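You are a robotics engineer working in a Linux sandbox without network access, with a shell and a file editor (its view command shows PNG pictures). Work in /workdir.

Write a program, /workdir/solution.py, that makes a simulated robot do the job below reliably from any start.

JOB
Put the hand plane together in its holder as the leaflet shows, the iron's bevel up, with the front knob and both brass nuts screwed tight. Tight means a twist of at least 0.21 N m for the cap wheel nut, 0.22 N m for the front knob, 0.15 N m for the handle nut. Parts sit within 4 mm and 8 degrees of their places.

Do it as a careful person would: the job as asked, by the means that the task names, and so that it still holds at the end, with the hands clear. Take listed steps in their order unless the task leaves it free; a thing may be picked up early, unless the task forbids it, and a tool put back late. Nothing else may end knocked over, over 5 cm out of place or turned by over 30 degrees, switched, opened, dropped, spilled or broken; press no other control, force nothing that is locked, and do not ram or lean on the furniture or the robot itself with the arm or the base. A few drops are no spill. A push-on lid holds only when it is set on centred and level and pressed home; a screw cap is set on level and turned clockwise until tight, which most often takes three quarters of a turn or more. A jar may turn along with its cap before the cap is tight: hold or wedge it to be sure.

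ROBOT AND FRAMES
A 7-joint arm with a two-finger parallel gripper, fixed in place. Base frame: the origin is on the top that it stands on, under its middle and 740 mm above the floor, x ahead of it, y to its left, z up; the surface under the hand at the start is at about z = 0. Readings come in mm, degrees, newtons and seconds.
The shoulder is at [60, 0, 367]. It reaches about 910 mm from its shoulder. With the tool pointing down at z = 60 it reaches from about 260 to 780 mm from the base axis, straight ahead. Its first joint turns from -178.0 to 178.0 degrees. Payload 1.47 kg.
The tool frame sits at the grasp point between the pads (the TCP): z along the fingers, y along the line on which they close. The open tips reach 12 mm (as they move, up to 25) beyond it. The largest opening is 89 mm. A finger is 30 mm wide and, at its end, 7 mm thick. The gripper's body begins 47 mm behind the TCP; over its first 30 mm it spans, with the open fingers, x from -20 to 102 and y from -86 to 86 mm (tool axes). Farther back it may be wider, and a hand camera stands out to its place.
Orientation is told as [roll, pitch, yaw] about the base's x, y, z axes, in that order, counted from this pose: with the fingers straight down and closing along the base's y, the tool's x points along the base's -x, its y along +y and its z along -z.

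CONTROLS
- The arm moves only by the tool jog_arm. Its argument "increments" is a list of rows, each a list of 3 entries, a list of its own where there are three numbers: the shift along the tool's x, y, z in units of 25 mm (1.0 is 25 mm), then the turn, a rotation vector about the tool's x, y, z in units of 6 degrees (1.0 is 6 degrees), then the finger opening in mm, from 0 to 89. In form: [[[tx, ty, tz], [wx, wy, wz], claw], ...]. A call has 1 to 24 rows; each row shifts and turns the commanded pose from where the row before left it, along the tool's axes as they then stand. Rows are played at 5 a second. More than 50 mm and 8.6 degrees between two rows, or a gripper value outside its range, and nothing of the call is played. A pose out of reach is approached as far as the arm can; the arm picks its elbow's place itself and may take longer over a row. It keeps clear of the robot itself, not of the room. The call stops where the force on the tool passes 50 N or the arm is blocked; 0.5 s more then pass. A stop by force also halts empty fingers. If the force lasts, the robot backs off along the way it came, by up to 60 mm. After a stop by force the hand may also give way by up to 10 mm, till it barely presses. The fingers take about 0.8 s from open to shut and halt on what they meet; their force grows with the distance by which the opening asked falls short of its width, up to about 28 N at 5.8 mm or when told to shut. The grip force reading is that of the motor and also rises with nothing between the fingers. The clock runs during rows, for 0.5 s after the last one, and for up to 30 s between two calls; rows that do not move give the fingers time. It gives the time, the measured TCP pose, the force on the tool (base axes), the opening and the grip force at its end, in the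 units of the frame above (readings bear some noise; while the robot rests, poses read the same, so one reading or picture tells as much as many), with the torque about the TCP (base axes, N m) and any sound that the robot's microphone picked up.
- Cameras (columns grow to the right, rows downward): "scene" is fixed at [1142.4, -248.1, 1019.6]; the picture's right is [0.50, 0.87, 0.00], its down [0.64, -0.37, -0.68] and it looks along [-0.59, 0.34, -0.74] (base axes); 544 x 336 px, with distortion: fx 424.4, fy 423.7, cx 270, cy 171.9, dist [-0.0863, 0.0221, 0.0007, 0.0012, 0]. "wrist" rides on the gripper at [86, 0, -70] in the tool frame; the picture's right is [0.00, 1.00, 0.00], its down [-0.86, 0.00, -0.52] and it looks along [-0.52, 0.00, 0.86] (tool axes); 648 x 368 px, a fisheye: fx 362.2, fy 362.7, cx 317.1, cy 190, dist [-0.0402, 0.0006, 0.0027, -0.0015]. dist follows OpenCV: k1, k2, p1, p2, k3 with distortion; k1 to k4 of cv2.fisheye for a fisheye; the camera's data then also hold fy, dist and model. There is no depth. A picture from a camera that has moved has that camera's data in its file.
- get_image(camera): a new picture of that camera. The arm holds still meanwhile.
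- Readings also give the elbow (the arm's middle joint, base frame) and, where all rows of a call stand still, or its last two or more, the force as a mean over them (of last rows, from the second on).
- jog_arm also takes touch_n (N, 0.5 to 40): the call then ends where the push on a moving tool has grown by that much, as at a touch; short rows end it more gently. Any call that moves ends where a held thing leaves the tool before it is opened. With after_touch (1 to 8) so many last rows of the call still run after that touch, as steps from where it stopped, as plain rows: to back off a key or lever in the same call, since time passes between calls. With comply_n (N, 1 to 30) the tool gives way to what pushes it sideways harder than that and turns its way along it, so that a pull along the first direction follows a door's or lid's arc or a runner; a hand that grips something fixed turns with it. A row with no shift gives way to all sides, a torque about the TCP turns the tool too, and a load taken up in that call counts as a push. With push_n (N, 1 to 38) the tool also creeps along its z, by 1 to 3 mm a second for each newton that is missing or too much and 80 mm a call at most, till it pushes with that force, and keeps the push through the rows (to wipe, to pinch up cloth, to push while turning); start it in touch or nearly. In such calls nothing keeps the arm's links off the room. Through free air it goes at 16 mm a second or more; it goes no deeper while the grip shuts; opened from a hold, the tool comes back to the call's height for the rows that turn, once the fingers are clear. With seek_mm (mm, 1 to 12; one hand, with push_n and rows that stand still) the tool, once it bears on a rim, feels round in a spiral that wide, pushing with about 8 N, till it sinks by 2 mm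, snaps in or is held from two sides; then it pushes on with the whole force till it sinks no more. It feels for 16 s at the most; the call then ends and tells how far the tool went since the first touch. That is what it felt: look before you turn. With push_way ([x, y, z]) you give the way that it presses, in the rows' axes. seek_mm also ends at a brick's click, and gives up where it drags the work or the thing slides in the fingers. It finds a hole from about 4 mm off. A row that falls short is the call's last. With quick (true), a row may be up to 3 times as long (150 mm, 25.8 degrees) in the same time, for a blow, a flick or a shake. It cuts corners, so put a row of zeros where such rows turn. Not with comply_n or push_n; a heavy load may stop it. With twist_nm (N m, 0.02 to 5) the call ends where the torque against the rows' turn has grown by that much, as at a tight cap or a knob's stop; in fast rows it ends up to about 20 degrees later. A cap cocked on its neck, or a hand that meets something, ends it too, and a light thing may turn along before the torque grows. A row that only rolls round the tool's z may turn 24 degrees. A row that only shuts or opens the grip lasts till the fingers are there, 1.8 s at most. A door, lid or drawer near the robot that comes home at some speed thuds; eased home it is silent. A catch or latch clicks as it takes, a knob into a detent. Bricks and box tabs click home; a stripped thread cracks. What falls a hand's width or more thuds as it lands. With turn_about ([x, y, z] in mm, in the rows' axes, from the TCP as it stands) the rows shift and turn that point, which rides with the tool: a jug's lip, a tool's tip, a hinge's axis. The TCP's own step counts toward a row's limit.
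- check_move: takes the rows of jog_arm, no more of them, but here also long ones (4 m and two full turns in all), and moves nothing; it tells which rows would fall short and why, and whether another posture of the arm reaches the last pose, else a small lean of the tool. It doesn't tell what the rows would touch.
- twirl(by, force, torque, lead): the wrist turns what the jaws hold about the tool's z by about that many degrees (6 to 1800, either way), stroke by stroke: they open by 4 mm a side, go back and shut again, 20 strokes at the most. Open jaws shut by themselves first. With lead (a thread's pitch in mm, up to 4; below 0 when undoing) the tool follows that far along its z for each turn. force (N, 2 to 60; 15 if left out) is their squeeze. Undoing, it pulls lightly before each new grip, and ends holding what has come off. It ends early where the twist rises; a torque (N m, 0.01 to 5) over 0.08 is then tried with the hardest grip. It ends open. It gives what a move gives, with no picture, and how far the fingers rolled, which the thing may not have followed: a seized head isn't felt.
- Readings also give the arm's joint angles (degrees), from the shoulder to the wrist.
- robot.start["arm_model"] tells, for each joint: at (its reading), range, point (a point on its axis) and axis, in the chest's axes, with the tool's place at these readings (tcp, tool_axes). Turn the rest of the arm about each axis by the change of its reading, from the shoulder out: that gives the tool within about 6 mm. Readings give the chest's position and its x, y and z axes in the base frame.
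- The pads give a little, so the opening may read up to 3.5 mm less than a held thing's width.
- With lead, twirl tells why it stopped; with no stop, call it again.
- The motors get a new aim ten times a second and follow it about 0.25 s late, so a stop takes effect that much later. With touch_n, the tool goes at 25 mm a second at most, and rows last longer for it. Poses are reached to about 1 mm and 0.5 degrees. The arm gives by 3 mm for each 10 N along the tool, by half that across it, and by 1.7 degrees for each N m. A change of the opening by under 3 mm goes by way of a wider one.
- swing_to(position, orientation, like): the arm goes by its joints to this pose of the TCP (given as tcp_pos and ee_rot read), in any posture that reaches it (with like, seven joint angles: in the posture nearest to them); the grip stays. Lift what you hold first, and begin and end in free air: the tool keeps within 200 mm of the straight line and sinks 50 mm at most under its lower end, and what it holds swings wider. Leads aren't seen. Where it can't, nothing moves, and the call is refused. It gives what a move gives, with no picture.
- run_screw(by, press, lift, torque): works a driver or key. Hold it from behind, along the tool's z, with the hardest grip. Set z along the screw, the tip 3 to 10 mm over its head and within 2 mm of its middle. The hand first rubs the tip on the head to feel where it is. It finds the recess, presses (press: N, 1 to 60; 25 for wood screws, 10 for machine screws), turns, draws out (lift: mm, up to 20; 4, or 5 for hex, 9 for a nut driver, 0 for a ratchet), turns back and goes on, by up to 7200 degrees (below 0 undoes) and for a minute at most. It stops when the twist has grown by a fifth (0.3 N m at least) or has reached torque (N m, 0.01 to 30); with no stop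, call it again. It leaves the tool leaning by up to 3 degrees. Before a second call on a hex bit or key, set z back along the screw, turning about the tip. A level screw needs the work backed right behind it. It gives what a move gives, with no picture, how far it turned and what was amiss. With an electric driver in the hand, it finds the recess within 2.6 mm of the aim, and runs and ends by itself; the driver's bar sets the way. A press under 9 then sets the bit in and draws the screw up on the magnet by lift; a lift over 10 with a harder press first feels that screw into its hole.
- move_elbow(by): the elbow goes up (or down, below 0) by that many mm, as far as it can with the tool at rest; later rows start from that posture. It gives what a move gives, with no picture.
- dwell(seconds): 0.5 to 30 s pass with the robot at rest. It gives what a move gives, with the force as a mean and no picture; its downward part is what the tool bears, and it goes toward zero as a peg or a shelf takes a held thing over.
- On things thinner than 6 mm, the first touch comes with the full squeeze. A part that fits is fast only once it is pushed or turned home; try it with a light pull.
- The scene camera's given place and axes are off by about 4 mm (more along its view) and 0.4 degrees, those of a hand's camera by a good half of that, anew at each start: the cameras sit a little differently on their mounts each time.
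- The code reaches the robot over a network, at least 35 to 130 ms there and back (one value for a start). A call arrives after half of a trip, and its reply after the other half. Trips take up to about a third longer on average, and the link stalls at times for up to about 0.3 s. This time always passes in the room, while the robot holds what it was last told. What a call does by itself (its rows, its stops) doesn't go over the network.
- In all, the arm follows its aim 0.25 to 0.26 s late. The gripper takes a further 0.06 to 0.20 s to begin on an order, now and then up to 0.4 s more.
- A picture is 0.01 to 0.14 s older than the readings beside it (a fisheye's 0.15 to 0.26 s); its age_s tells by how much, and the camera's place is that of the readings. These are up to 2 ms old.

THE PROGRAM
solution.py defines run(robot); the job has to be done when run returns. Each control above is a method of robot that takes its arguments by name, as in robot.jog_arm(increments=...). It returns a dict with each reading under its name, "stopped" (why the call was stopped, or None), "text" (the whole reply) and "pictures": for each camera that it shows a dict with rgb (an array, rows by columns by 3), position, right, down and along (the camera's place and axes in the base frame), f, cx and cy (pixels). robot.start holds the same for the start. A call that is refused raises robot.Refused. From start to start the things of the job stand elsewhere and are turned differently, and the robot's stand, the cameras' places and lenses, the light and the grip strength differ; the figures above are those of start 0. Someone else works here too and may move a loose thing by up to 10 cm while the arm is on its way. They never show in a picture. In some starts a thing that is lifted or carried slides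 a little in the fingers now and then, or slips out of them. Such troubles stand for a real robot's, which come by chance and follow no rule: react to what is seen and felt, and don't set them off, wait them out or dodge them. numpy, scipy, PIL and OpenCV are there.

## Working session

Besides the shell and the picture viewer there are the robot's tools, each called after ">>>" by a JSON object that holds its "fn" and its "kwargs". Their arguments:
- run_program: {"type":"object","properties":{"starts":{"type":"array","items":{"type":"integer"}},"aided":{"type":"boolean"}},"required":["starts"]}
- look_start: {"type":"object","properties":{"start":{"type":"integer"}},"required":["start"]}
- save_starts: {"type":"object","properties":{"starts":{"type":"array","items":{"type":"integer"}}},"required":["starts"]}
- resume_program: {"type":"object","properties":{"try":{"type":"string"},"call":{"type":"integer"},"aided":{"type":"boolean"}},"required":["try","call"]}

Start 0 reads:
t: 0.0
tcp_pos: [427.6, 319.7, 335.1]
ee_rot: [0.0, 0.0, 0.0]
contact_force: [-0.1, -0.3, 0.1]
moment: [0.01, -0.01, -0.02]
gripper_width: 88.8
grip_force: 0.1
joint angles: [33.9, 3.1, 7.3, 112.0, -0.4, 64.9, -138.6]
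elbow: [114.3, 42.5, 655.5]
chest position: [0.2, -0.1, 367.1]
chest axes: [[1.0, -0.0002, 0.0], [0.0002, 1.0, 0.0], [0.0, 0.0, 1.0]]
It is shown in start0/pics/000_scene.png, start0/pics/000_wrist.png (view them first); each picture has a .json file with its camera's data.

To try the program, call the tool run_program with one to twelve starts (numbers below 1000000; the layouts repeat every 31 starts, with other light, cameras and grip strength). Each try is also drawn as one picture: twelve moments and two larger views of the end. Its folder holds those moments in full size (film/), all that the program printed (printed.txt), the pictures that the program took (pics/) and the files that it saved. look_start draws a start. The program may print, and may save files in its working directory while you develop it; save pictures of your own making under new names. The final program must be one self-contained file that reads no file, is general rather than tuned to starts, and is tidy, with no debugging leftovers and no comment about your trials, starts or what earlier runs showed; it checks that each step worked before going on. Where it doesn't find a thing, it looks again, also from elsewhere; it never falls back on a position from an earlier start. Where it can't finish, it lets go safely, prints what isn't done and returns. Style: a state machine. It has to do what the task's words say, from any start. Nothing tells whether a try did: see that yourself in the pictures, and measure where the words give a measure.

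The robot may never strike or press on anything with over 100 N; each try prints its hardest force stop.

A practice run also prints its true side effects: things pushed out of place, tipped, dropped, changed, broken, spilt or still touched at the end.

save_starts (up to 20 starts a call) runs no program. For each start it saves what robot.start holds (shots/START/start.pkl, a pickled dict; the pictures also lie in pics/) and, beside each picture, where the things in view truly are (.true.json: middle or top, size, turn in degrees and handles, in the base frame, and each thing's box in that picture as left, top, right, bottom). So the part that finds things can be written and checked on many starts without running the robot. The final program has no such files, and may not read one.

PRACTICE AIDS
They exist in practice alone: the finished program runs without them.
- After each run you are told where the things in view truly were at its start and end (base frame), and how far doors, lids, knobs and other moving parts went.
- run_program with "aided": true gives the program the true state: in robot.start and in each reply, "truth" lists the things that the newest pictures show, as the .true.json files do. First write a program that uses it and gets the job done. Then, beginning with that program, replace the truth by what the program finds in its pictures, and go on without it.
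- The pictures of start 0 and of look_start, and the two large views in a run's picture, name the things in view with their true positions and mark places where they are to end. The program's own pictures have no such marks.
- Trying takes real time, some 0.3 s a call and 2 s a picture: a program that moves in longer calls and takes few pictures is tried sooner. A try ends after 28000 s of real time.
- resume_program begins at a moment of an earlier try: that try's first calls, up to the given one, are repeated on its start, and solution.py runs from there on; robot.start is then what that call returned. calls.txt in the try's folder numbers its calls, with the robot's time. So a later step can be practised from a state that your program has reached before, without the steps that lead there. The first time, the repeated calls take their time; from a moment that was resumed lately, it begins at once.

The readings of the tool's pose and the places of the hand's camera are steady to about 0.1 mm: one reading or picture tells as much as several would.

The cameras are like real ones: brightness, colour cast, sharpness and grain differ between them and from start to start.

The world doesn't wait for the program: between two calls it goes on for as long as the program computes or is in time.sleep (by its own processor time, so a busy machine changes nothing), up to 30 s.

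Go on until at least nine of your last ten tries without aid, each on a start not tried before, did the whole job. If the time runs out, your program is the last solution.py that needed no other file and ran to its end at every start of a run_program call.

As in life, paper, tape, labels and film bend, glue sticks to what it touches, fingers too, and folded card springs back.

```bash
cd /workdir; ls -laR . | head -50; cat start0/pics/*.json; nproc; python3 -c "import cv2, numpy, scipy; print(cv2.__version__, numpy.__version__, scipy.__version__)"
```

```text
.:
total 16
drwxr-xr-x  4 agent agent 4096 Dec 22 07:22 .
drwxr-xr-x 22 root  root  4096 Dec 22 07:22 ..
drwxr-xr-x  2 agent agent 4096 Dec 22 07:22 pics
drwxr-xr-x  3 agent agent 4096 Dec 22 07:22 start0

./pics:
total 8
drwxr-xr-x 2 agent agent 4096 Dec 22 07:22 .
drwxr-xr-x 4 agent agent 4096 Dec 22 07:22 ..

./start0:
total 12
drwxr-xr-x 3 agent agent 4096 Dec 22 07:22 .
drwxr-xr-x 4 agent agent 4096 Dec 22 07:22 ..
drwxr-xr-x 2 agent agent 4096 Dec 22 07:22 pics

./start0/pics:
total 548
drwxr-xr-x 2 agent agent   4096 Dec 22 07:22 .
drwxr-xr-x 3 agent agent   4096 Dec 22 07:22 ..
-rw-r--r-- 1 agent agent    274 Jan  1  1970 000_scene.json
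-rw-r--r-- 1 agent agent 240178 Jan  1  1970 000_scene.png
-rw-r--r-- 1 agent agent    270 Jan  1  1970 000_wrist.json
-rw-r--r-- 1 agent agent 302108 Jan  1  1970 000_wrist.png
{"position": [1142.4, -248.1, 1019.6], "right": [0.4983, 0.867, 0.0], "down": [0.6394, -0.3675, -0.6753], "along": [-0.5855, 0.3365, -0.7375], "f": 424.4, "cx": 270.0, "cy": 171.9, "fy": 423.7, "dist": [-0.0863, 0.0221, 0.0007, 0.0012, 0], "model": "radial", "age_s": 0.117}{"position": [343.2, 318.1, 405.2], "right": [0.0012, 1.0, -0.0001], "down": [0.8555, -0.001, 0.5179], "along": [0.5179, -0.0007, -0.8555], "f": 362.2, "cx": 317.1, "cy": 190.0, "fy": 362.7, "dist": [-0.0402, 0.0006, 0.0027, -0.0015], "model": "fisheye", "age_s": 0.181}2
4.12.0 2.3.5 1.16.1
```

View /workdir/start0/pics/000_scene.png

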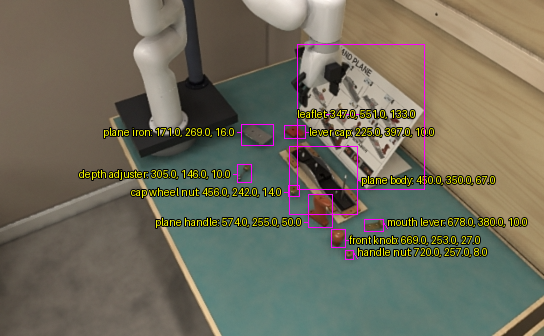

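View /workdir/start0/pics/000_wrist.png

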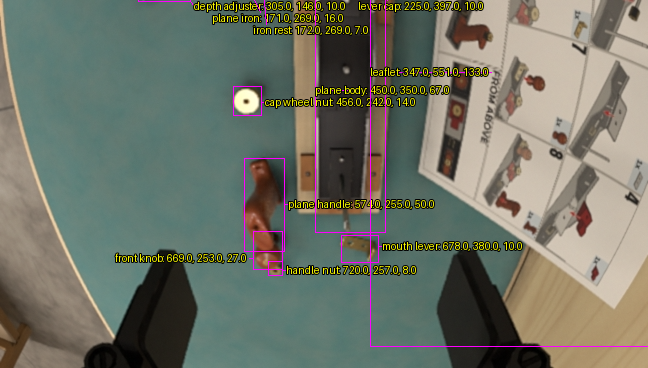

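>>> {"fn": "save_starts", "kwargs": {"starts": [0,1,2,3,4,5,6,7,8,9,10,11,12,13,14,15,16,17,18,19]}}

```text
shots/0: start.pkl, pics/000_scene.true.json, pics/000_wrist.true.json
shots/1: start.pkl, pics/000_scene.true.json, pics/000_wrist.true.json
shots/2: start.pkl, pics/000_scene.true.json, pics/000_wrist.true.json
shots/3: start.pkl, pics/000_scene.true.json, pics/000_wrist.true.json
shots/4: start.pkl, pics/000_scene.true.json, pics/000_wrist.true.json
shots/5: start.pkl, pics/000_scene.true.json, pics/000_wrist.true.json
shots/6: start.pkl, pics/000_scene.true.json, pics/000_wrist.true.json
shots/7: start.pkl, pics/000_scene.true.json, pics/000_wrist.true.json
shots/8: start.pkl, pics/000_scene.true.json, pics/000_wrist.true.json
shots/9: start.pkl, pics/000_scene.true.json, pics/000_wrist.true.json
shots/10: start.pkl, pics/000_scene.true.json, pics/000_wrist.true.json
shots/11: start.pkl, pics/000_scene.true.json, pics/000_wrist.true.json
shots/12: start.pkl, pics/000_scene.true.json, pics/000_wrist.true.json
shots/13: start.pkl, pics/000_scene.true.json, pics/000_wrist.true.json
shots/14: start.pkl, pics/000_scene.true.json, pics/000_wrist.true.json
shots/15: start.pkl, pics/000_scene.true.json, pics/000_wrist.true.json
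shots/16: start.pkl, pics/000_scene.true.json, pics/000_wrist.true.json
shots/17: start.pkl, pics/000_scene.true.json, pics/000_wrist.true.json
shots/18: start.pkl, pics/000_scene.true.json, pics/000_wrist.true.json
shots/19: start.pkl, pics/000_scene.true.json, pics/000_wrist.true.json
```

>>> {"fn": "look_start", "kwargs": {"start": 1}}

```text
t: 0.0
tcp_pos: [262.0, 286.2, 245.7]
ee_rot: [0.0, 0.0, 0.0]
contact_force: [0.0, 0.6, 0.2]
moment: [0.0, 0.01, 0.0]
gripper_width: 88.9
grip_force: 0.0
joint angles: [47.4, -16.6, 7.4, 148.2, 2.8, 48.3, -127.4]
elbow: [31.3, -20.7, 663.2]
chest position: [-0.0, -0.2, 366.9]
chest axes: [[1.0, -0.0002, 0.0], [0.0002, 1.0, 0.0], [0.0, 0.0, 1.0]]
pictures: runs/002_start1/pics/000_scene.png, runs/002_start1/pics/000_wrist.png
```

```bash
cd /workdir; ls -R shots/0 runs; cat shots/0/pics/000_scene.true.json; echo; cat shots/0/pics/000_wrist.true.json; python3 -c "
import pickle
d=pickle.load(open('shots/0/start.pkl','rb'))
for k,v in d.items():
    if k=='pictures':
        for c,p in v.items(): print(c,{a:(b if a!='rgb' else b.shape) for a,b in p.items()})
    else: print(k,repr(v))
"
```

```text
runs:
002_start1

runs/002_start1:
pics

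runs/002_start1/pics:
000_scene.json
000_scene.png
000_wrist.json
000_wrist.png

shots/0:
pics
start.pkl

shots/0/pics:
000_scene.json
000_scene.png
000_scene.true.json
000_wrist.json
000_wrist.png
000_wrist.true.json
{"time_s": 0.0, "things": [{"name": "depth adjuster", "centre": [305.0, 146.0, 10.0], "size": [67.0, 18.0, 20.0], "yaw": 123.0, "tilt": 0, "foot_top_z": [0.0, 21.0], "box": [237, 164, 251, 182]}, {"name": "plane iron", "centre": [171.0, 269.0, 16.0], "size": [106.0, 51.0, 5.0], "yaw": 17.0, "tilt": 0, "foot_top_z": [14.0, 19.0], "box": [241, 124, 273, 145]}, {"name": "lever cap", "centre": [225.0, 397.0, 10.0], "size": [68.0, 44.0, 36.0], "yaw": 16.0, "tilt": 12, "foot_top_z": [-14.0, 35.0], "box": [284, 125, 305, 138]}, {"name": "mouth lever", "centre": [678.0, 380.0, 10.0], "size": [48.0, 22.0, 20.0], "yaw": -108.0, "tilt": 0, "foot_top_z": [0.0, 20.0], "box": [364, 219, 383, 231]}, {"name": "plane handle", "centre": [574.0, 255.0, 50.0], "size": [68.0, 24.0, 100.0], "yaw": 17.0, "tilt": 0, "foot_top_z": [0.0, 100.0], "box": [308, 194, 332, 227]}, {"name": "cap wheel nut", "centre": [456.0, 242.0, 14.0], "size": [29.0, 29.0, 28.0], "yaw": -107.0, "tilt": 0, "foot_top_z": [0.0, 28.0], "box": [288, 185, 299, 196]}, {"name": "front knob", "centre": [669.0, 253.0, 27.0], "size": [38.0, 38.0, 53.0], "yaw": -23.0, "tilt": 0, "foot_top_z": [0.0, 53.0], "box": [331, 229, 345, 247]}, {"name": "handle nut", "centre": [720.0, 257.0, 8.0], "size": [21.0, 21.0, 15.0], "yaw": 0.0, "tilt": 0, "foot_top_z": [0.0, 15.0], "box": [345, 250, 353, 259]}, {"name": "plane body", "centre": [450.0, 350.0, 67.0], "size": [290.0, 62.0, 121.0], "yaw": 0.0, "tilt": 0, "foot_top_z": [6.0, 127.0], "box": [289, 146, 357, 214]}, {"name": "leaflet", "centre": [347.0, 551.0, 133.0], "size":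 [420.0, 193.0, 265.0], "yaw": -1.0, "tilt": 0, "foot_top_z": [0.0, 265.0], "box": [297, 44, 424, 189]}, {"name": "iron rest", "centre": [172.0, 269.0, 7.0], "size": [80.0, 36.0, 14.0], "yaw": 17.0, "tilt": 0, "foot_top_z": [0.0, 14.0]}]}
{"time_s": 0.0, "things": [{"name": "depth adjuster", "centre": [305.0, 146.0, 10.0], "size": [67.0, 18.0, 20.0], "yaw": 123.0, "tilt": 0, "foot_top_z": [0.0, 21.0], "box": [138, -46, 190, 1]}, {"name": "plane iron", "centre": [171.0, 269.0, 16.0], "size": [106.0, 51.0, 5.0], "yaw": 17.0, "tilt": 0, "foot_top_z": [14.0, 19.0], "box": [212, -180, 308, -91]}, {"name": "lever cap", "centre": [225.0, 397.0, 10.0], "size": [68.0, 44.0, 36.0], "yaw": 16.0, "tilt": 12, "foot_top_z": [-14.0, 35.0], "box": [358, -128, 416, -66]}, {"name": "mouth lever", "centre": [678.0, 380.0, 10.0], "size": [48.0, 22.0, 20.0], "yaw": -108.0, "tilt": 0, "foot_top_z": [0.0, 20.0], "box": [341, 235, 378, 262]}, {"name": "plane handle", "centre": [574.0, 255.0, 50.0], "size": [68.0, 24.0, 100.0], "yaw": 17.0, "tilt": 0, "foot_top_z": [0.0, 100.0], "box": [244, 158, 284, 251]}, {"name": "cap wheel nut", "centre": [456.0, 242.0, 14.0], "size": [29.0, 29.0, 28.0], "yaw": -107.0, "tilt": 0, "foot_top_z": [0.0, 28.0], "box": [233, 86, 261, 115]}, {"name": "front knob", "centre": [669.0, 253.0, 27.0], "size": [38.0, 38.0, 53.0], "yaw": -23.0, "tilt": 0, "foot_top_z": [0.0, 53.0], "box": [253, 231, 282, 269]}, {"name": "handle nut", "centre": [720.0, 257.0, 8.0], "size": [21.0, 21.0, 15.0], "yaw": 0.0, "tilt": 0, "foot_top_z": [0.0, 15.0], "box": [268, 261, 282, 275]}, {"name": "plane body", "centre": [450.0, 350.0, 67.0], "size": [290.0, 62.0, 121.0], "yaw": 0.0, "tilt": 0, "foot_top_z": [6.0, 127.0], "box": [315, -36, 385, 232]}, {"name": "leaflet", "centre": [347.0, 551.0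, 133.0], "size": [420.0, 193.0, 265.0], "yaw": -1.0, "tilt": 0, "foot_top_z": [0.0, 265.0], "box": [370, -199, 701, 346]}, {"name": "iron rest", "centre": [172.0, 269.0, 7.0], "size": [80.0, 36.0, 14.0], "yaw": 17.0, "tilt": 0, "foot_top_z": [0.0, 14.0], "box": [253, -156, 279, -126]}]}stopped None
text 't: 0.0\ntcp_pos: [427.6, 319.7, 335.1]\nee_rot: [0.0, 0.0, 0.0]\ncontact_force: [-0.1, -0.3, 0.1]\nmoment: [0.01, -0.01, -0.02]\ngripper_width: 88.8\ngrip_force: 0.1\njoint angles: [33.9, 3.1, 7.3, 112.0, -0.4, 64.9, -138.6]\nelbow: [114.3, 42.5, 655.5]\nchest position: [0.2, -0.1, 367.1]\nchest axes: [[1.0, -0.0002, 0.0], [0.0002, 1.0, 0.0], [0.0, 0.0, 1.0]]'
t 0.0
tcp_pos [427.6, 319.7, 335.1]
ee_rot [0.0, 0.0, 0.0]
contact_force [-0.1, -0.3, 0.1]
moment [0.01, -0.01, -0.02]
gripper_width 88.8
grip_force 0.1
joint angles [33.9, 3.1, 7.3, 112.0, -0.4, 64.9, -138.6]
elbow [114.3, 42.5, 655.5]
chest position [0.2, -0.1, 367.1]
chest axes [[1.0, -0.0002, 0.0], [0.0002, 1.0, 0.0], [0.0, 0.0, 1.0]]
scene {'position': array([1142.4, -248.1, 1019.6]), 'right': array([0.4983, 0.867 , 0.    ]), 'down': array([ 0.6394, -0.3675, -0.6753]), 'along': array([-0.5855,  0.3365, -0.7375]), 'f': 424.4, 'cx': 270.0, 'cy': 171.9, 'fy': 423.7, 'dist': array([-0.0863,  0.0221,  0.0007,  0.0012,  0.    ]), 'model': 'radial', 'age_s': 0.117, 'rgb': (336, 544, 3)}
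wrist {'position': array([343.2, 318.1, 405.2]), 'right': array([ 1.2e-03,  1.0e+00, -1.0e-04]), 'down': array([ 0.8555, -0.001 ,  0.5179]), 'along': array([ 5.179e-01, -7.000e-04, -8.555e-01]), 'f': 362.2, 'cx': 317.1, 'cy': 190.0, 'fy': 362.7, 'dist': array([-0.0402,  0.0006,  0.0027, -0.0015]), 'model': 'fisheye', 'age_s': 0.181, 'rgb': (368, 648, 3)}
arm_model {'at': [33.87, 3.11, 7.31, 111.98, -0.44, 64.92, -138.63], 'range': [[-175.0, 175.0], [-116.0, 118.0], [-175.0, 175.0], [-3.0, 181.0], [-175.0, 175.0], [-95.0, 178.0], [-175.0, 175.0]], 'point': [[60.0, 0.0, 0.0], [60.0, 0.0, 0.0], [73.2, 8.9, 292.6], [112.7, 43.4, 289.8], [370.6, 269.6, 214.8], [370.6, 269.6, 214.8], [427.6, 319.8, 117.8]], 'axis': [[0.0, 0.0, 1.0], [-0.5574, 0.8303, 0.0], [0.0451, 0.0303, 0.9985], [-0.6583, 0.7528, 0.0069], [0.6799, 0.5984, -0.4238], [-0.6607, 0.7506, 0.0], [0.0, 0.0, -1.0]], 'slides': [False, False, False, False, False, False, False], 'tcp': [427.6, 319.8, -32.0], 'tool_axes': [[-1.0, 0.0003, 0.0], [0.0003, 1.0, 0.0], [0.0, 0.0, -1.0]]}
```

View /workdir/runs/002_start1/pics/000_scene.png

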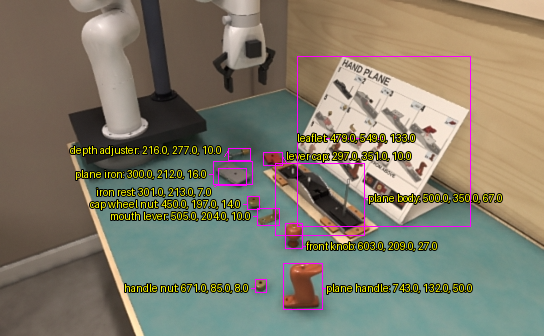

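View /workdir/runs/002_start1/pics/000_wrist.png

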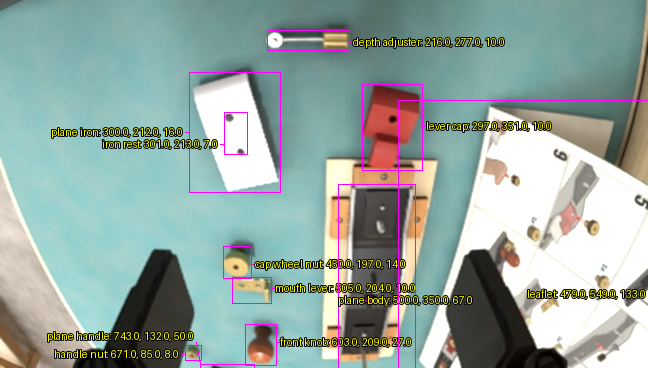

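>>> {"fn": "save_starts", "kwargs": {"starts": [20,21,22,23,24,25,26,27,28,29,30]}}

```text
shots/20: start.pkl, pics/000_scene.true.json, pics/000_wrist.true.json
shots/21: start.pkl, pics/000_scene.true.json, pics/000_wrist.true.json
shots/22: start.pkl, pics/000_scene.true.json, pics/000_wrist.true.json
shots/23: start.pkl, pics/000_scene.true.json, pics/000_wrist.true.json
shots/24: start.pkl, pics/000_scene.true.json, pics/000_wrist.true.json
shots/25: start.pkl, pics/000_scene.true.json, pics/000_wrist.true.json
shots/26: start.pkl, pics/000_scene.true.json, pics/000_wrist.true.json
shots/27: start.pkl, pics/000_scene.true.json, pics/000_wrist.true.json
shots/28: start.pkl, pics/000_scene.true.json, pics/000_wrist.true.json
shots/29: start.pkl, pics/000_scene.true.json, pics/000_wrist.true.json
shots/30: start.pkl, pics/000_scene.true.json, pics/000_wrist.true.json
```

```bash
cd /workdir; python3 -c "
import pickle,json
for s in range(31):
    d=pickle.load(open(f'shots/{s}/start.pkl','rb'))
    t=json.load(open(f'shots/{s}/pics/000_scene.true.json'))['things']
    print(s,d['tcp_pos'],d['ee_rot'],d['chest position'], d['scene']['position'] if 'scene' in d else '', d['wrist']['f'], d['wrist']['rgb'].shape)
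    print('    ',' | '.join('%s %d,%d y%d'%(x['name'].split()[-1][:4]+x['name'][0],x['centre'][0],x['centre'][1],x['yaw']) for x in t))
"
python3 -c "
from PIL import Image
for cam in ['scene','wrist']:
  for k in range(3):
    ims=[Image.open(f'/workdir/shots/{s}/pics/000_{cam}.png') for s in range(k*12,min(31,k*12+12))]
    w,h=ims[0].size
    M=Image.new('RGB',(w*3,h*4))
    for i,im in enumerate(ims): M.paste(im,((i%3)*w,(i//3)*h))
    M.save(f'/workdir/pics/m_{cam}{k}.png')
"
```

```text
Traceback (most recent call last):
  File "<string>", line 6, in <module>
    print(s,d['tcp_pos'],d['ee_rot'],d['chest position'], d['scene']['position'] if 'scene' in d else '', d['wrist']['f'], d['wrist']['rgb'].shape)
                                                                                                          ~^^^^^^^^^
KeyError: 'wrist'
```

```bash
cd /workdir; python3 -c "
import pickle,json
for s in range(31):
    d=pickle.load(open(f'shots/{s}/start.pkl','rb'))
    t=json.load(open(f'shots/{s}/pics/000_scene.true.json'))['things']
    P=d['pictures']
    print(s,d['tcp_pos'],d['ee_rot'],d['chest position'], P['scene']['position'], P['wrist']['f'], P['wrist']['rgb'].shape, P['wrist']['position'])
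    print('    ',' | '.join('%s %d,%d y%d'%(x['name'].split()[-1][:4]+x['name'][0],x['centre'][0],x['centre'][1],x['yaw']) for x in t))
"
ls pics
```

```text
0 [427.6, 319.7, 335.1] [0.0, 0.0, 0.0] [0.2, -0.1, 367.1] [1142.4 -248.1 1019.6] 362.2 (368, 648, 3) [343.2 318.1 405.2]
     adjud 305,146 y123 | ironp 171,269 y17 | capl 225,397 y16 | levem 678,380 y-108 | handp 574,255 y17 | nutc 456,242 y-107 | knobf 669,253 y-23 | nuth 720,257 y0 | bodyp 450,350 y0 | leafl 347,551 y-1 | resti 172,269 y17
1 [262.0, 286.2, 245.7] [0.0, 0.0, 0.0] [-0.0, -0.2, 366.9] [1119.3 -169.2  632.4] 362.2 (368, 648, 3) [174.7 286.3 315.8]
     adjud 216,277 y90 | ironp 300,212 y13 | capl 297,351 y-11 | levem 505,204 y-93 | handp 743,132 y60 | nutc 450,197 y30 | knobf 603,209 y140 | nuth 671,85 y133 | resti 301,213 y13 | bodyp 500,350 y0 | leafl 479,549 y0
2 [283.9, 279.8, 245.0] [0.0, 0.0, 0.0] [0.1, 0.1, 367.0] [1165.9 -136.6 1045.3] 362.2 (368, 648, 3) [196.2 279.1 314.9]
     adjud 387,263 y-154 | ironp 214,189 y-19 | capl 94,346 y-14 | levem 446,69 y-120 | handp 644,134 y-71 | nutc 349,176 y85 | knobf 462,136 y-85 | nuth 634,349 y156 | resti 215,189 y-19 | bodyp 400,350 y0 | leafl 350,524 y3
3 [369.6, -307.4, 262.7] [0.0, 0.0, 0.0] [0.1, 0.1, 367.0] [1002.7  337.3  867. ] 362.2 (368, 648, 3) [ 284.9 -305.6  332.9]
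     adjud 598,-32 y-118 | ironp 820,-86 y172 | capl 721,-233 y156 | levem 625,98 y20 | handp 203,-344 y3 | nutc 535,-41 y-178 | knobf 436,30 y149 | nuth 271,-127 y-176 | leafl 487,-396 y-176 | bodyp 500,-200 y-180
4 [331.4, 245.2, 296.2] [0.0, 0.0, 0.0] [0.0, -0.0, 366.9] [943.5 -24.4 867. ] 362.2 (368, 648, 3) [247.3 246.2 366.5]
     adjud 379,215 y168 | ironp 171,206 y-35 | capl 165,523 y-28 | levem 266,298 y74 | handp 699,371 y-32 | nutc 512,280 y5 | knobf 516,204 y105 | nuth 703,313 y95 | resti 172,205 y-35 | bodyp 450,400 y0 | leafl 467,580 y-1
5 [194.0, 424.4, 246.5] [0.0, 0.0, 0.0] [0.1, -0.1, 367.1] [1113.6 -362.3 1098.1] 362.2 (368, 648, 3) [106.4 423.5 316.6]
     adjud 184,408 y-63 | ironp 212,182 y38 | capl 164,293 y-8 | levem 327,-33 y-94 | handp 678,273 y49 | nutc 528,172 y21 | knobf 539,100 y144 | nuth 751,220 y154 | leafl 480,494 y-6 | resti 213,183 y38 | bodyp 450,300 y0
6 [307.7, 388.7, 250.8] [0.0, -0.1, -0.1] [-0.1, -0.0, 367.0] [1017.8   54.2  792. ] 362.2 (368, 648, 3) [220.5 389.1 321. ]
     adjud 296,249 y-42 | ironp 21,273 y-13 | capl 98,487 y-33 | levem 758,270 y53 | handp 389,262 y170 | nutc 379,203 y-157 | knobf 479,197 y27 | nuth 609,164 y35 | bodyp 350,350 y0 | leafl 384,565 y2 | resti 22,273 y-13
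7 [468.1, 3.0, 325.5] [0.0, 0.0, 0.0] [0.1, 0.0, 367.0] [  491.9 -1028.8   609.5] 362.2 (368, 648, 3) [383.8   2.  395.5]
     adjud 308,-121 y-177 | ironp 188,-21 y-37 | capl 385,94 y-8 | levem 624,-387 y-49 | handp 776,-363 y-25 | nutc 334,-187 y67 | knobf 472,-361 y-74 | nuth 583,-462 y71 | leafl 683,-19 y-43 | bodyp 495,-141 y-45 | resti 188,-22 y-37
8 [441.0, 158.3, 305.2] [0.0, 0.0, 0.0] [-0.0, 0.1, 367.2] [1093.6   44.2  765.7] 362.2 (368, 648, 3) [355.  156.6 375.4]
     adjud 394,250 y-39 | ironp 151,268 y1 | capl 118,346 y8 | levem 528,102 y86 | handp 796,332 y-41 | nutc 428,120 y-98 | knobf 568,233 y62 | nuth 614,140 y-98 | bodyp 450,350 y0 | resti 152,268 y1 | leafl 412,538 y8
9 [341.3, 151.3, 295.1] [0.0, 0.0, 0.0] [0.2, 0.1, 367.1] [1105.  -145.1  676.2] 362.2 (368, 648, 3) [256.1 153.3 365.4]
     adjud 414,249 y-64 | ironp 261,142 y-34 | capl 258,328 y25 | levem 602,234 y19 | handp 532,72 y-161 | nutc 404,157 y-112 | knobf 747,284 y-78 | nuth 691,108 y100 | resti 262,141 y-34 | bodyp 500,350 y0
10 [244.2, 408.3, 262.6] [0.0, 0.0, 0.0] [0.1, -0.1, 367.0] [-110.2  902.3  688.2] 362.2 (368, 648, 3) [157.2 407.5 332.8]
     adjud 364,557 y2 | ironp 138,522 y-103 | capl 264,622 y-73 | levem 102,262 y121 | handp 324,-53 y60 | nutc 251,347 y71 | knobf 249,262 y-70 | nuth 184,54 y-60 | bodyp 350,350 y-90 | resti 138,521 y-103 | leafl 536,320 y-86
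11 [346.3, 227.0, 265.0] [0.0, 0.0, 0.0] [-0.1, -0.1, 367.0] [1056.4 -354.4 1137.5] 362.2 (368, 648, 3) [261.  226.1 335.2]
     adjud 524,-2 y-46 | ironp 205,115 y29 | capl 245,263 y-4 | levem 749,185 y-172 | handp 720,310 y-149 | nutc 552,120 y-114 | knobf 666,148 y-8 | nuth 667,41 y-46 | bodyp 500,250 y0 | leafl 471,454 y0 | resti 206,116 y29
12 [166.7, 444.4, 353.8] [0.0, 0.0, 0.0] [0.0, 0.2, 366.9] [1369.9 -336.9  918.7] 362.2 (368, 648, 3) [ 80.3 442.9 424.1]
     adjud 356,158 y-82 | ironp 185,214 y-4 | capl 232,303 y-18 | levem 253,134 y-101 | handp 798,282 y-94 | nutc 475,124 y-85 | knobf 603,99 y-132 | nuth 761,116 y-18 | leafl 411,493 y-3
13 [371.5, -335.1, 318.5] [0.0, 0.0, 0.0] [0.1, 0.1, 366.9] [ 805. -927. 1015.] 362.2 (368, 648, 3) [ 285.9 -334.   388.8]
     adjud 242,89 y17 | ironp 180,-12 y-48 | capl 342,251 y-47 | levem 362,-147 y-164 | handp 743,-187 y135 | nutc 343,11 y-92 | knobf 517,-227 y-121 | nuth 619,-249 y-85
14 [444.5, 128.6, 313.0] [0.0, 0.0, 0.0] [-0.0, 0.0, 367.1] [862.3  90.7 853.1] 362.2 (368, 648, 3) [361.1 128.2 383.2]
     adjud 307,243 y65 | ironp 125,329 y3 | capl 247,458 y-1 | levem 466,147 y-143 | handp 644,289 y83 | nutc 414,293 y-8 | knobf 550,212 y0 | nuth 704,330 y-13 | bodyp 450,400 y0
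15 [266.8, 413.7, 318.5] [0.0, 0.0, 0.0] [-0.0, 0.1, 367.0] [943.9  22.7 863.5] 362.2 (368, 648, 3) [181.1 411.9 388.8]
     adjud 565,266 y65 | ironp 275,218 y2 | capl 256,519 y-4 | levem 697,194 y161 | handp 751,424 y-85 | nutc 376,286 y-169 | knobf 706,285 y176 | nuth 681,145 y8 | bodyp 500,400 y0 | leafl 542,623 y1
16 [462.5, -23.5, 293.2] [0.0, 0.0, -0.1] [-0.1, -0.1, 367.0] [1370.2 -288.8  836.8] 362.2 (368, 648, 3) [376.  -25.4 363.3]
     adjud 228,349 y-44 | ironp 214,155 y-6 | capl 199,432 y-1 | levem 523,272 y125 | handp 756,355 y-26 | nutc 374,233 y51 | knobf 530,187 y117 | nuth 614,170 y87 | resti 215,155 y-6
17 [272.7, 258.1, 317.2] [0.0, 0.0, 0.0] [0.1, -0.1, 366.9] [1171.9  -85.8  654.9] 362.2 (368, 648, 3) [187.5 256.2 387.5]
     adjud 286,190 y-83 | ironp 271,297 y-8 | capl 187,435 y-13 | levem 746,356 y-157 | handp 577,102 y-29 | nutc 393,235 y105 | knobf 532,206 y163 | nuth 747,264 y12 | resti 272,297 y-8 | bodyp 500,400 y0
18 [461.1, -37.5, 259.6] [0.0, 0.0, 0.0] [0.0, -0.1, 367.1] [1067.9 -122.6  706.9] 362.2 (368, 648, 3) [376.3 -39.5 329.9]
     adjud 467,88 y-106 | ironp 263,162 y-1 | capl 183,390 y-28 | levem 333,232 y-115 | handp 448,235 y-156 | nutc 525,256 y-3 | knobf 611,237 y21 | nuth 667,263 y43 | resti 264,162 y-1
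19 [165.7, 362.7, 275.5] [0.0, 0.0, 0.0] [-0.1, 0.1, 366.9] [949.9  29.  911.5] 362.2 (368, 648, 3) [ 81.6 362.2 345.7]
     adjud 389,154 y151 | ironp 237,297 y39 | capl 130,443 y-6 | levem 761,308 y112 | handp 561,270 y12 | nutc 483,250 y1 | knobf 525,165 y28 | nuth 623,149 y29 | leafl 406,588 y6 | bodyp 450,400 y0
20 [468.2, -256.7, 272.5] [0.0, 0.0, 0.0] [0.1, -0.0, 367.1] [470.2 601.2 885. ] 362.2 (368, 648, 3) [ 380.7 -257.8  342.6]
     adjud 602,249 y-161 | ironp 613,352 y-134 | capl 759,170 y-127 | levem 272,-129 y113 | handp 220,-200 y23 | nutc 509,127 y153 | knobf 409,62 y-128 | nuth 406,-165 y161 | bodyp 566,0 y-135 | leafl 798,-49 y-135
21 [71.1, 431.0, 261.0] [0.0, 0.0, 0.0] [-0.0, -0.1, 367.1] [880.  -84.6 763.9] 362.2 (368, 648, 3) [-12.6 430.6 331.2]
     adjud 506,255 y-166 | ironp 234,207 y-3 | capl 148,501 y30 | levem 186,375 y-52 | handp 630,380 y-79 | nutc 360,221 y21 | knobf 613,260 y-168 | nuth 646,188 y-25 | bodyp 400,400 y0
22 [345.3, 200.4, 256.7] [0.0, 0.0, 0.0] [-0.1, -0.1, 367.1] [ 968.7 -259.1  712.3] 362.2 (368, 648, 3) [259.6 198.1 326.9]
     adjud 85,523 y74 | ironp 194,115 y30 | capl 114,364 y15 | levem 710,134 y-41 | handp 646,380 y-21 | nutc 275,232 y75 | knobf 461,202 y-116 | nuth 678,290 y-26 | bodyp 400,350 y0 | resti 195,116 y30 | leafl 438,555 y1
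23 [459.4, -196.0, 274.6] [0.0, 0.0, 0.0] [-0.1, 0.1, 366.9] [762.6 826.3 674.5] 362.2 (368, 648, 3) [ 374.3 -197.6  344.7]
     adjud 450,241 y-87 | ironp 699,303 y-138 | capl 782,124 y-132 | levem 458,-236 y-105 | handp 381,-328 y121 | nutc 547,160 y-5 | knobf 346,74 y-21 | nuth 335,-70 y123 | bodyp 566,0 y-135 | leafl 756,-108 y-132
24 [462.7, 4.0, 301.9] [0.0, 0.0, 0.0] [-0.0, 0.1, 367.0] [1315.4 -553.  1315.3] 362.2 (368, 648, 3) [378.6   3.8 372.1]
     adjud 268,161 y44 | ironp 211,34 y33 | capl 177,324 y8 | levem 323,13 y154 | handp 463,60 y-84 | nutc 345,131 y15 | knobf 586,58 y16 | nuth 616,5 y-64 | bodyp 450,250 y0 | resti 212,35 y33
25 [462.4, 15.8, 256.6] [0.0, 0.0, 0.0] [-0.0, 0.1, 367.1] [1048.8  -49.8  758.4] 362.2 (368, 648, 3) [378.9  15.9 326.8]
     adjud 292,98 y-76 | ironp 186,153 y-2 | capl 255,292 y-9 | levem 486,146 y-154 | handp 541,62 y-64 | nutc 451,90 y-97 | knobf 617,69 y-55 | nuth 775,197 y64 | bodyp 500,250 y0 | resti 187,153 y-2
26 [460.2, -43.8, 279.3] [0.0, 0.0, 0.0] [0.1, -0.1, 367.1] [ 586.5 -554.5  872.8] 362.2 (368, 648, 3) [376.3 -43.9 349.4]
     adjud 194,132 y136 | ironp 205,-46 y-71 | capl 250,53 y-9 | levem 336,-68 y159 | handp 451,-349 y8 | nutc 337,-233 y-19 | knobf 466,-222 y-24 | nuth 658,-231 y-99 | bodyp 495,-71 y-45 | leafl 638,101 y-45 | resti 206,-47 y-71
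27 [368.1, 312.5, 282.2] [0.0, 0.0, 0.0] [-0.1, -0.1, 367.0] [1103.6 -149.1  738.5] 362.2 (368, 648, 3) [283.1 313.9 352.6]
     adjud 140,456 y-94 | ironp 177,218 y7 | capl 294,373 y18 | levem 380,145 y-141 | handp 752,469 y-33 | nutc 391,217 y171 | knobf 622,138 y-20 | nuth 713,176 y44 | bodyp 500,350 y0 | leafl 459,535 y4 | resti 178,218 y7
28 [290.6, 340.3, 254.3] [0.0, 0.0, 0.0] [-0.2, -0.0, 366.9] [1127.1  -78.3  624.9] 362.2 (368, 648, 3) [205.6 338.1 324.4]
     adjud 287,272 y-177 | ironp 248,168 y17 | capl 201,352 y21 | levem 470,103 y11 | handp 811,286 y-124 | nutc 479,222 y26 | knobf 532,290 y-131 | nuth 678,140 y-34 | resti 249,168 y17 | leafl 389,599 y-4 | bodyp 500,400 y0
29 [350.8, -286.1, 320.5] [0.0, 0.0, 0.0] [0.2, -0.0, 367.0] [ 669.2 -855.1  619.3] 362.2 (368, 648, 3) [ 263.7 -285.7  390.7]
     adjud 344,-215 y-21 | ironp 190,-60 y-47 | capl 265,84 y-19 | levem 472,-216 y-21 | handp 677,-289 y-111 | nutc 379,-106 y-125 | knobf 535,-270 y-60 | nuth 516,-442 y104 | bodyp 530,-106 y-45 | resti 191,-61 y-47
30 [402.0, 228.3, 342.6] [0.0, 0.0, 0.0] [0.2, 0.0, 367.0] [1048.4   45.4  662.6] 362.2 (368, 648, 3) [314.9 226.9 412.8]
     adjud 417,147 y11 | ironp 112,274 y11 | capl 231,337 y-4 | levem 512,117 y25 | handp 538,230 y-167 | nutc 286,212 y34 | knobf 596,130 y-28 | nuth 661,314 y-115 | bodyp 450,350 y0 | leafl 453,531 y3 | resti 113,274 y11
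m_scene0.png
m_scene1.png
m_scene2.png
m_wrist0.png
m_wrist1.png
m_wrist2.png
```

View /workdir/pics/m_scene0.png

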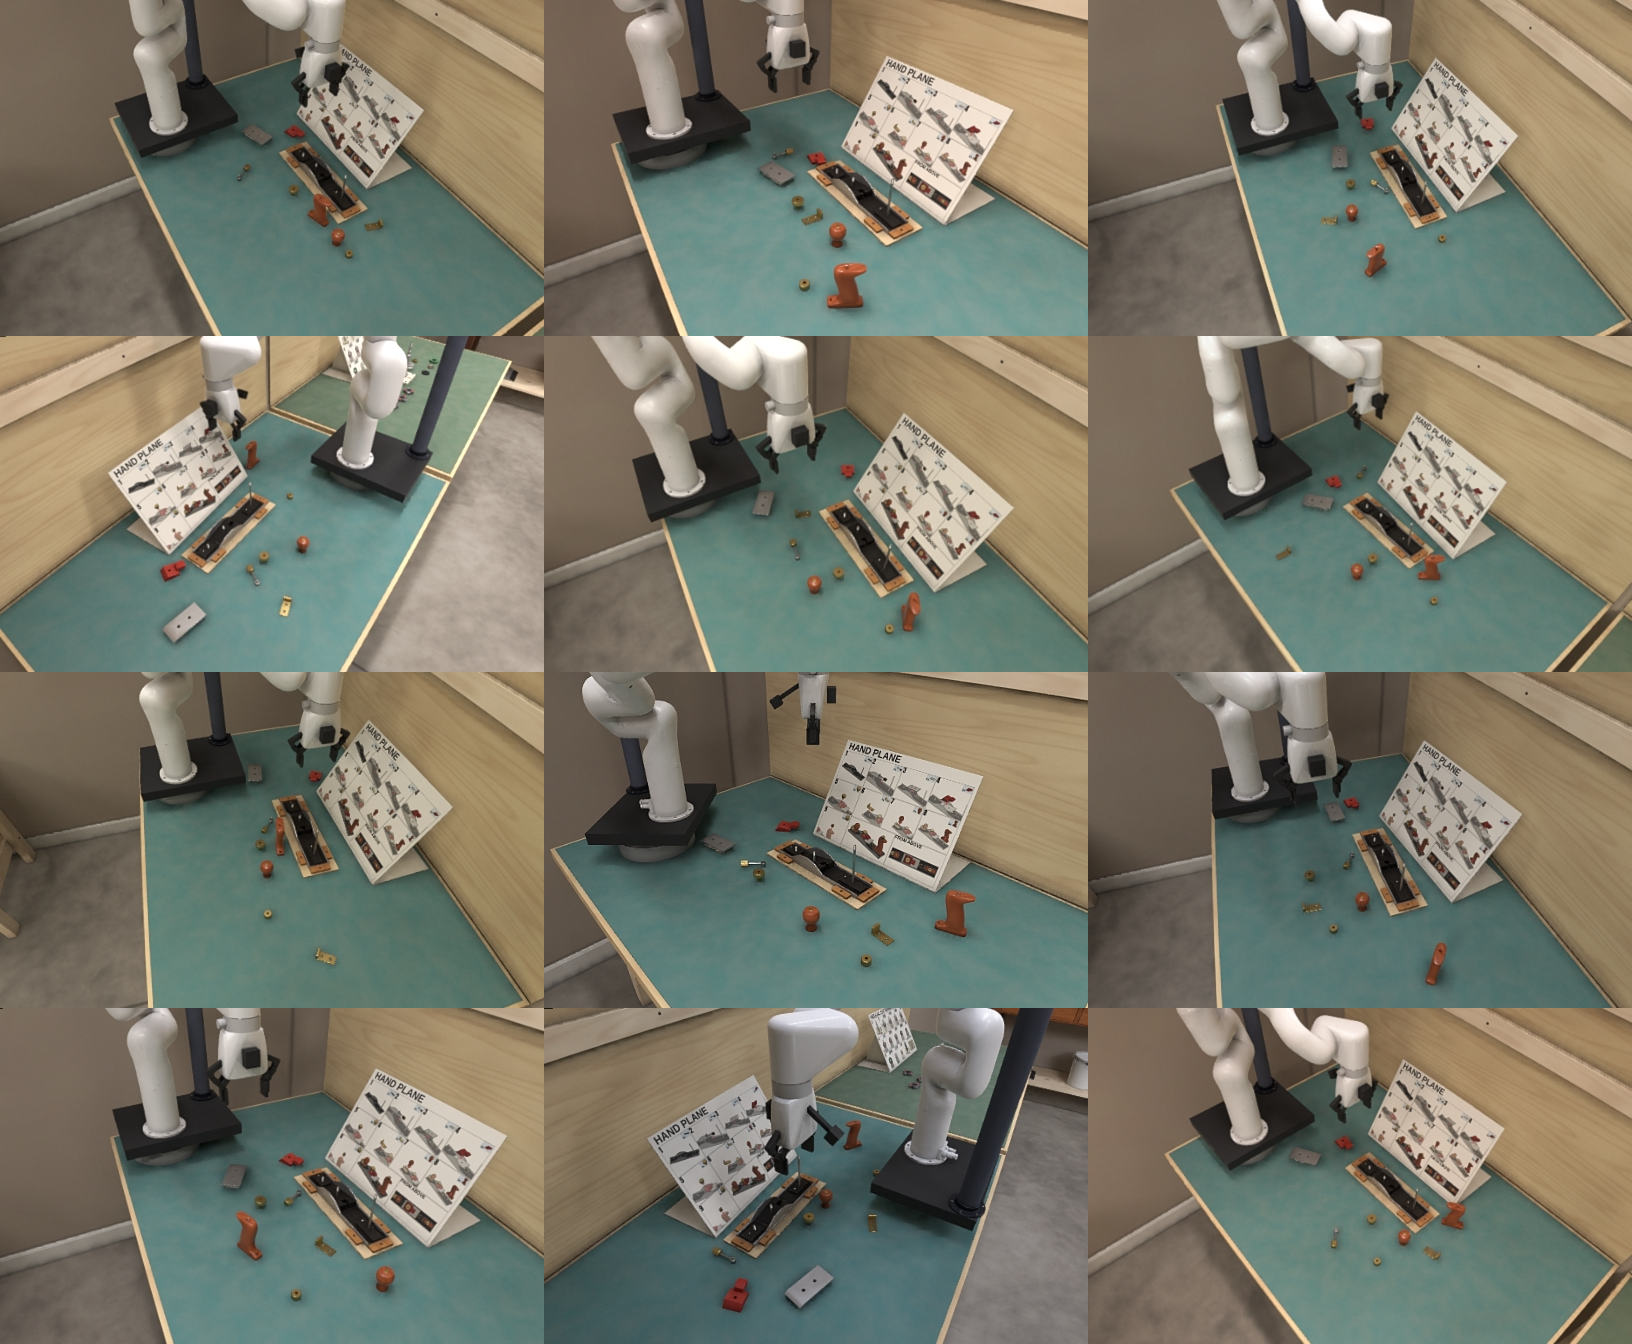

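View /workdir/pics/m_wrist0.png

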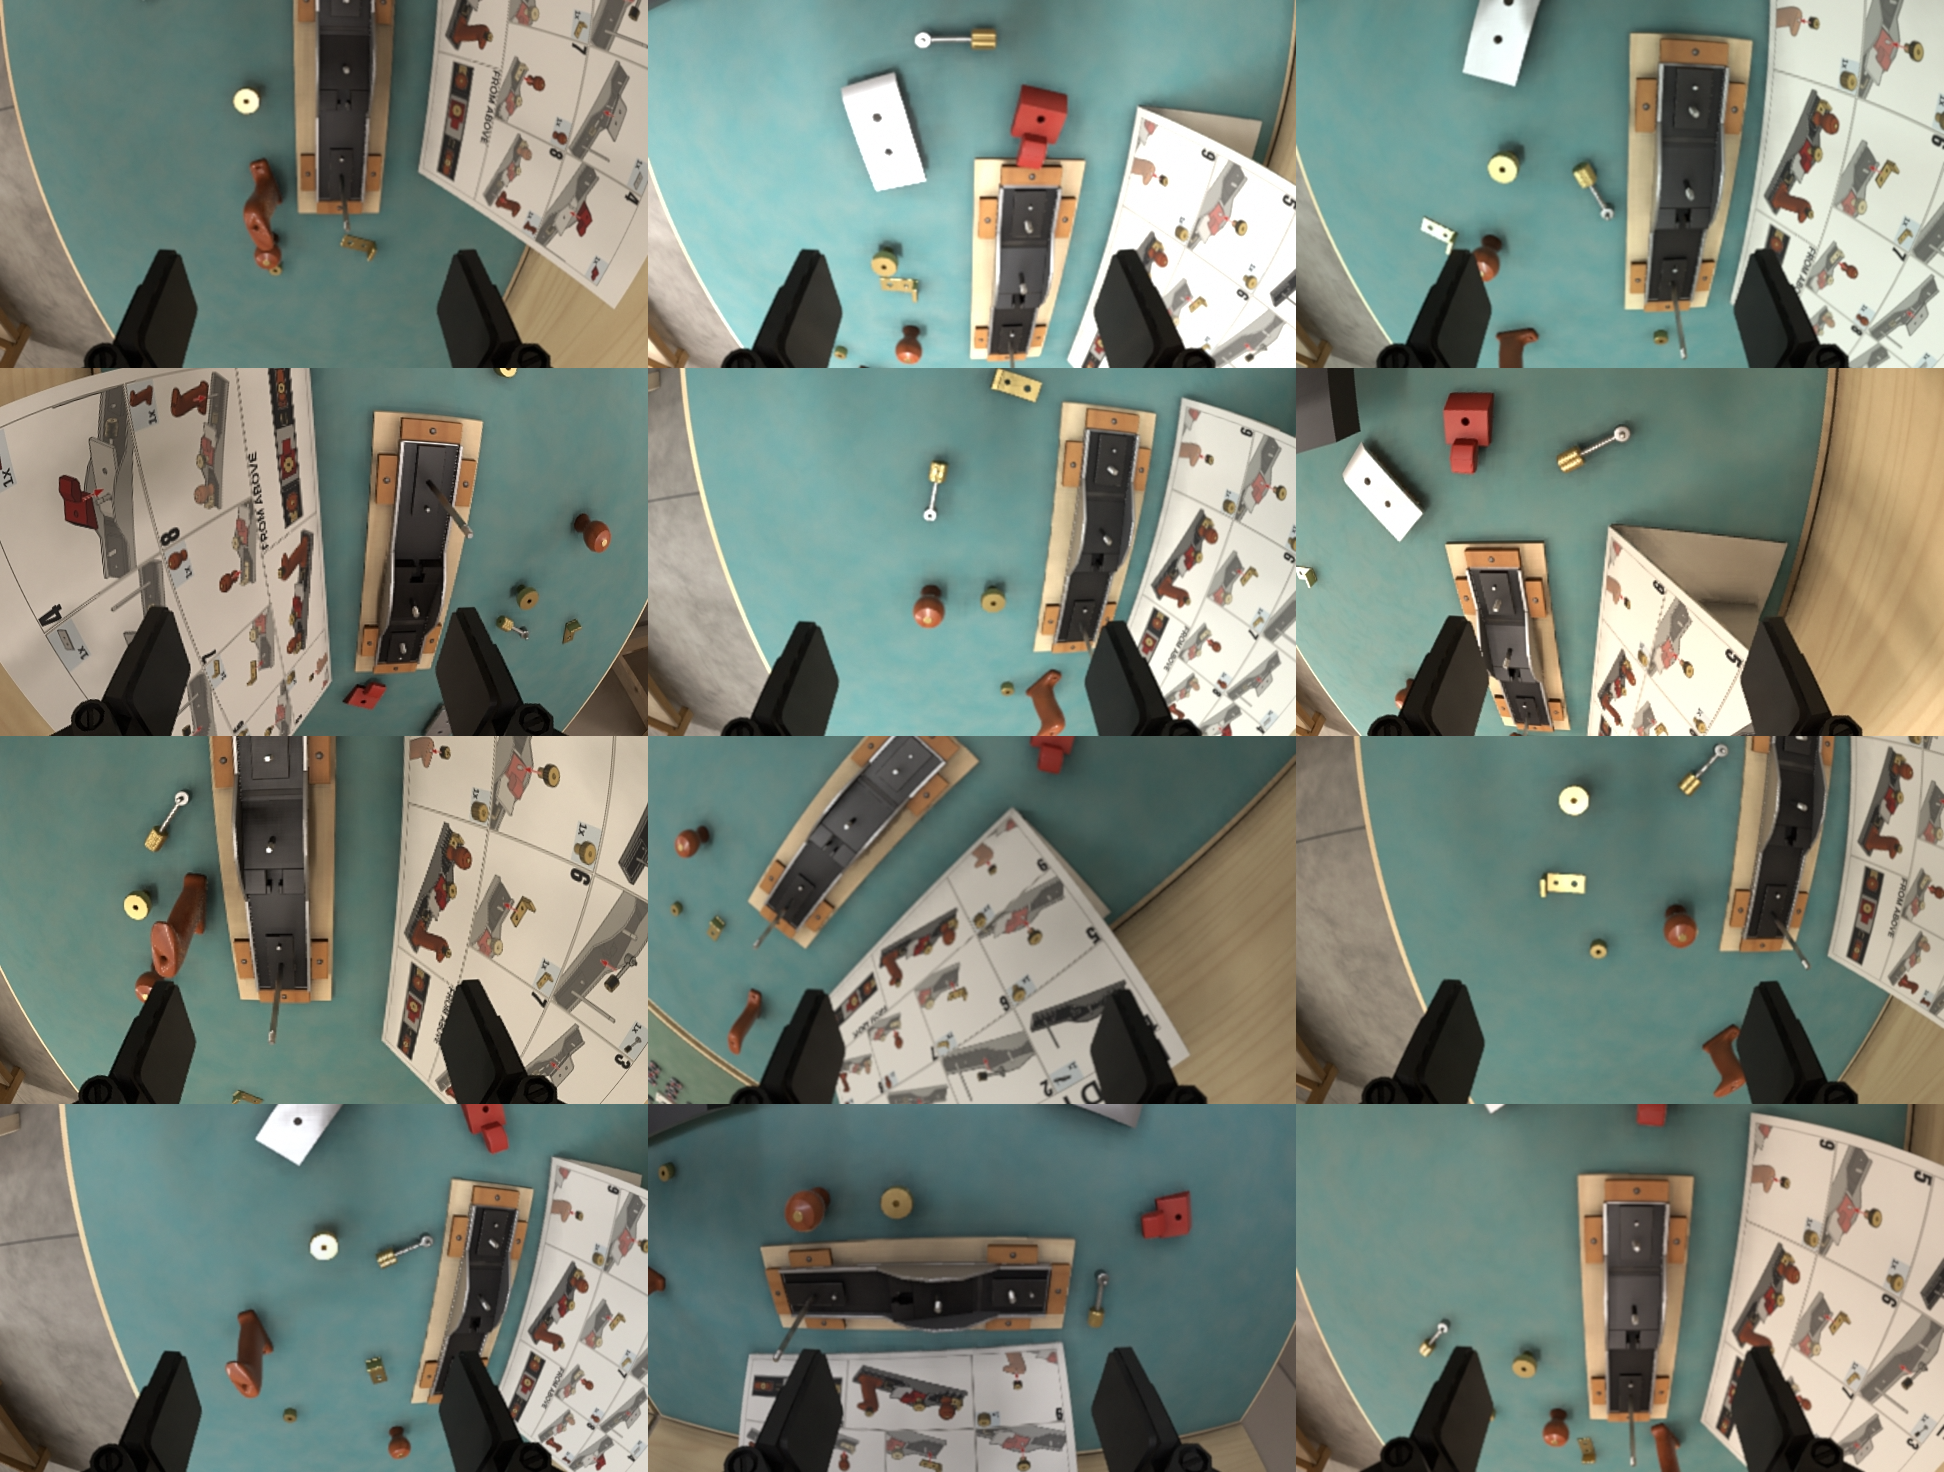

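```bash
mkdir -p /workdir/dev && cd /workdir/dev && cat > base0.py <<'EOF'
import numpy as np, cv2, pickle, time
from scipy.spatial.transform import Rotation as Rot
R0=np.diag([-1.,1,-1])
def rpy2R(e): return Rot.from_euler('xyz',e,degrees=True).as_matrix()@R0
def R2rpy(R): return Rot.from_matrix(R@R0).as_euler('xyz',degrees=True)
def Rz(a): return Rot.from_euler('z',a,degrees=True).as_matrix()
def Ry(a): return Rot.from_euler('y',a,degrees=True).as_matrix()
def Rx(a): return Rot.from_euler('x',a,degrees=True).as_matrix()
CAM=np.array([86.,0,-70]); ALONG=np.array([-0.518,0,0.855])
class Arm:
    def __init__(s,robot):
        s.r=robot; s.last=robot.start; s.claw=89; s.pics=[]
    @property
    def p(s): return np.array(s.last['tcp_pos'],float)
    @property
    def R(s): return rpy2R(s.last['ee_rot'])
    def rows(s,p,R,claw,step=45,turn=8):
        p0,Ra=s.p,s.R
        rv=Rot.from_matrix(Ra.T@R).as_rotvec()
        n=int(max(1,np.ceil(np.linalg.norm(p-p0)/step),np.ceil(np.degrees(np.linalg.norm(rv))/turn)))
        out=[];Rc=Ra
        for i in range(n):
            out.append([list(map(float,Rc.T@(p-p0)/n/25)),list(map(float,np.degrees(rv)/n/6)),float(claw)])
            Rc=Rc@Rot.from_rotvec(rv/n).as_matrix()
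        return out
    def move(s,p,R=None,claw=None,step=45,turn=8,**k):
        if claw is not None: s.claw=claw
        R=s.R if R is None else R
        rows=s.rows(np.array(p,float),R,s.claw,step,turn)
        for i in range(0,len(rows),24):
            s.last=s.r.jog_arm(increments=rows[i:i+24],**k)
            if s.last['stopped']: print('STOP',s.last['stopped']); break
        return s.last
    def swing(s,p,R):
        s.last=s.r.swing_to(position=list(map(float,p)),orientation=list(map(float,R2rpy(R))))
    def pic(s,tag,cam='wrist'):
        o=s.r.get_image(camera=cam); P=dict(o['pictures'][cam]); P['tag']=tag; P['tcp']=s.p; P['R']=s.R; P['truth']=o.get('truth'); P['w']=s.last['gripper_width']
        s.pics.append(P); return P
    def save(s): pickle.dump(s.pics,open('mypics.pkl','wb'))
EOF
cat > e1.py <<'EOF'
def run(robot):
    a=Arm(robot)
    print(robot.start.keys()); print(robot.start['truth'])
    a.move([400,330,340])
    print(a.last['text']); print(a.last.keys())
    R=Rz(-270)@R0
    R=Rx(28)@R
    a.swing([400,330,330],R)
    print(a.last['text'])
    up=np.array([0,0.45,0.89]); n=np.array([0,-0.89,0.45])
    for v in (235,165,95):
        for u in ((-140,0,140) if v!=165 else (140,0,-140)):
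            t=np.array([347+u,455,0])+up*v
            c=t-R@ALONG*175
            a.move(c-R@CAM,R)
            print(u,v,a.p,a.last['ee_rot'],a.last['joint angles'])
            robot.dwell(seconds=0.5)
            a.pic(f'l{u}_{v}')
    a.save()
EOF
cat base0.py e1.py > ../solution.py
```

```text
(no output)
```

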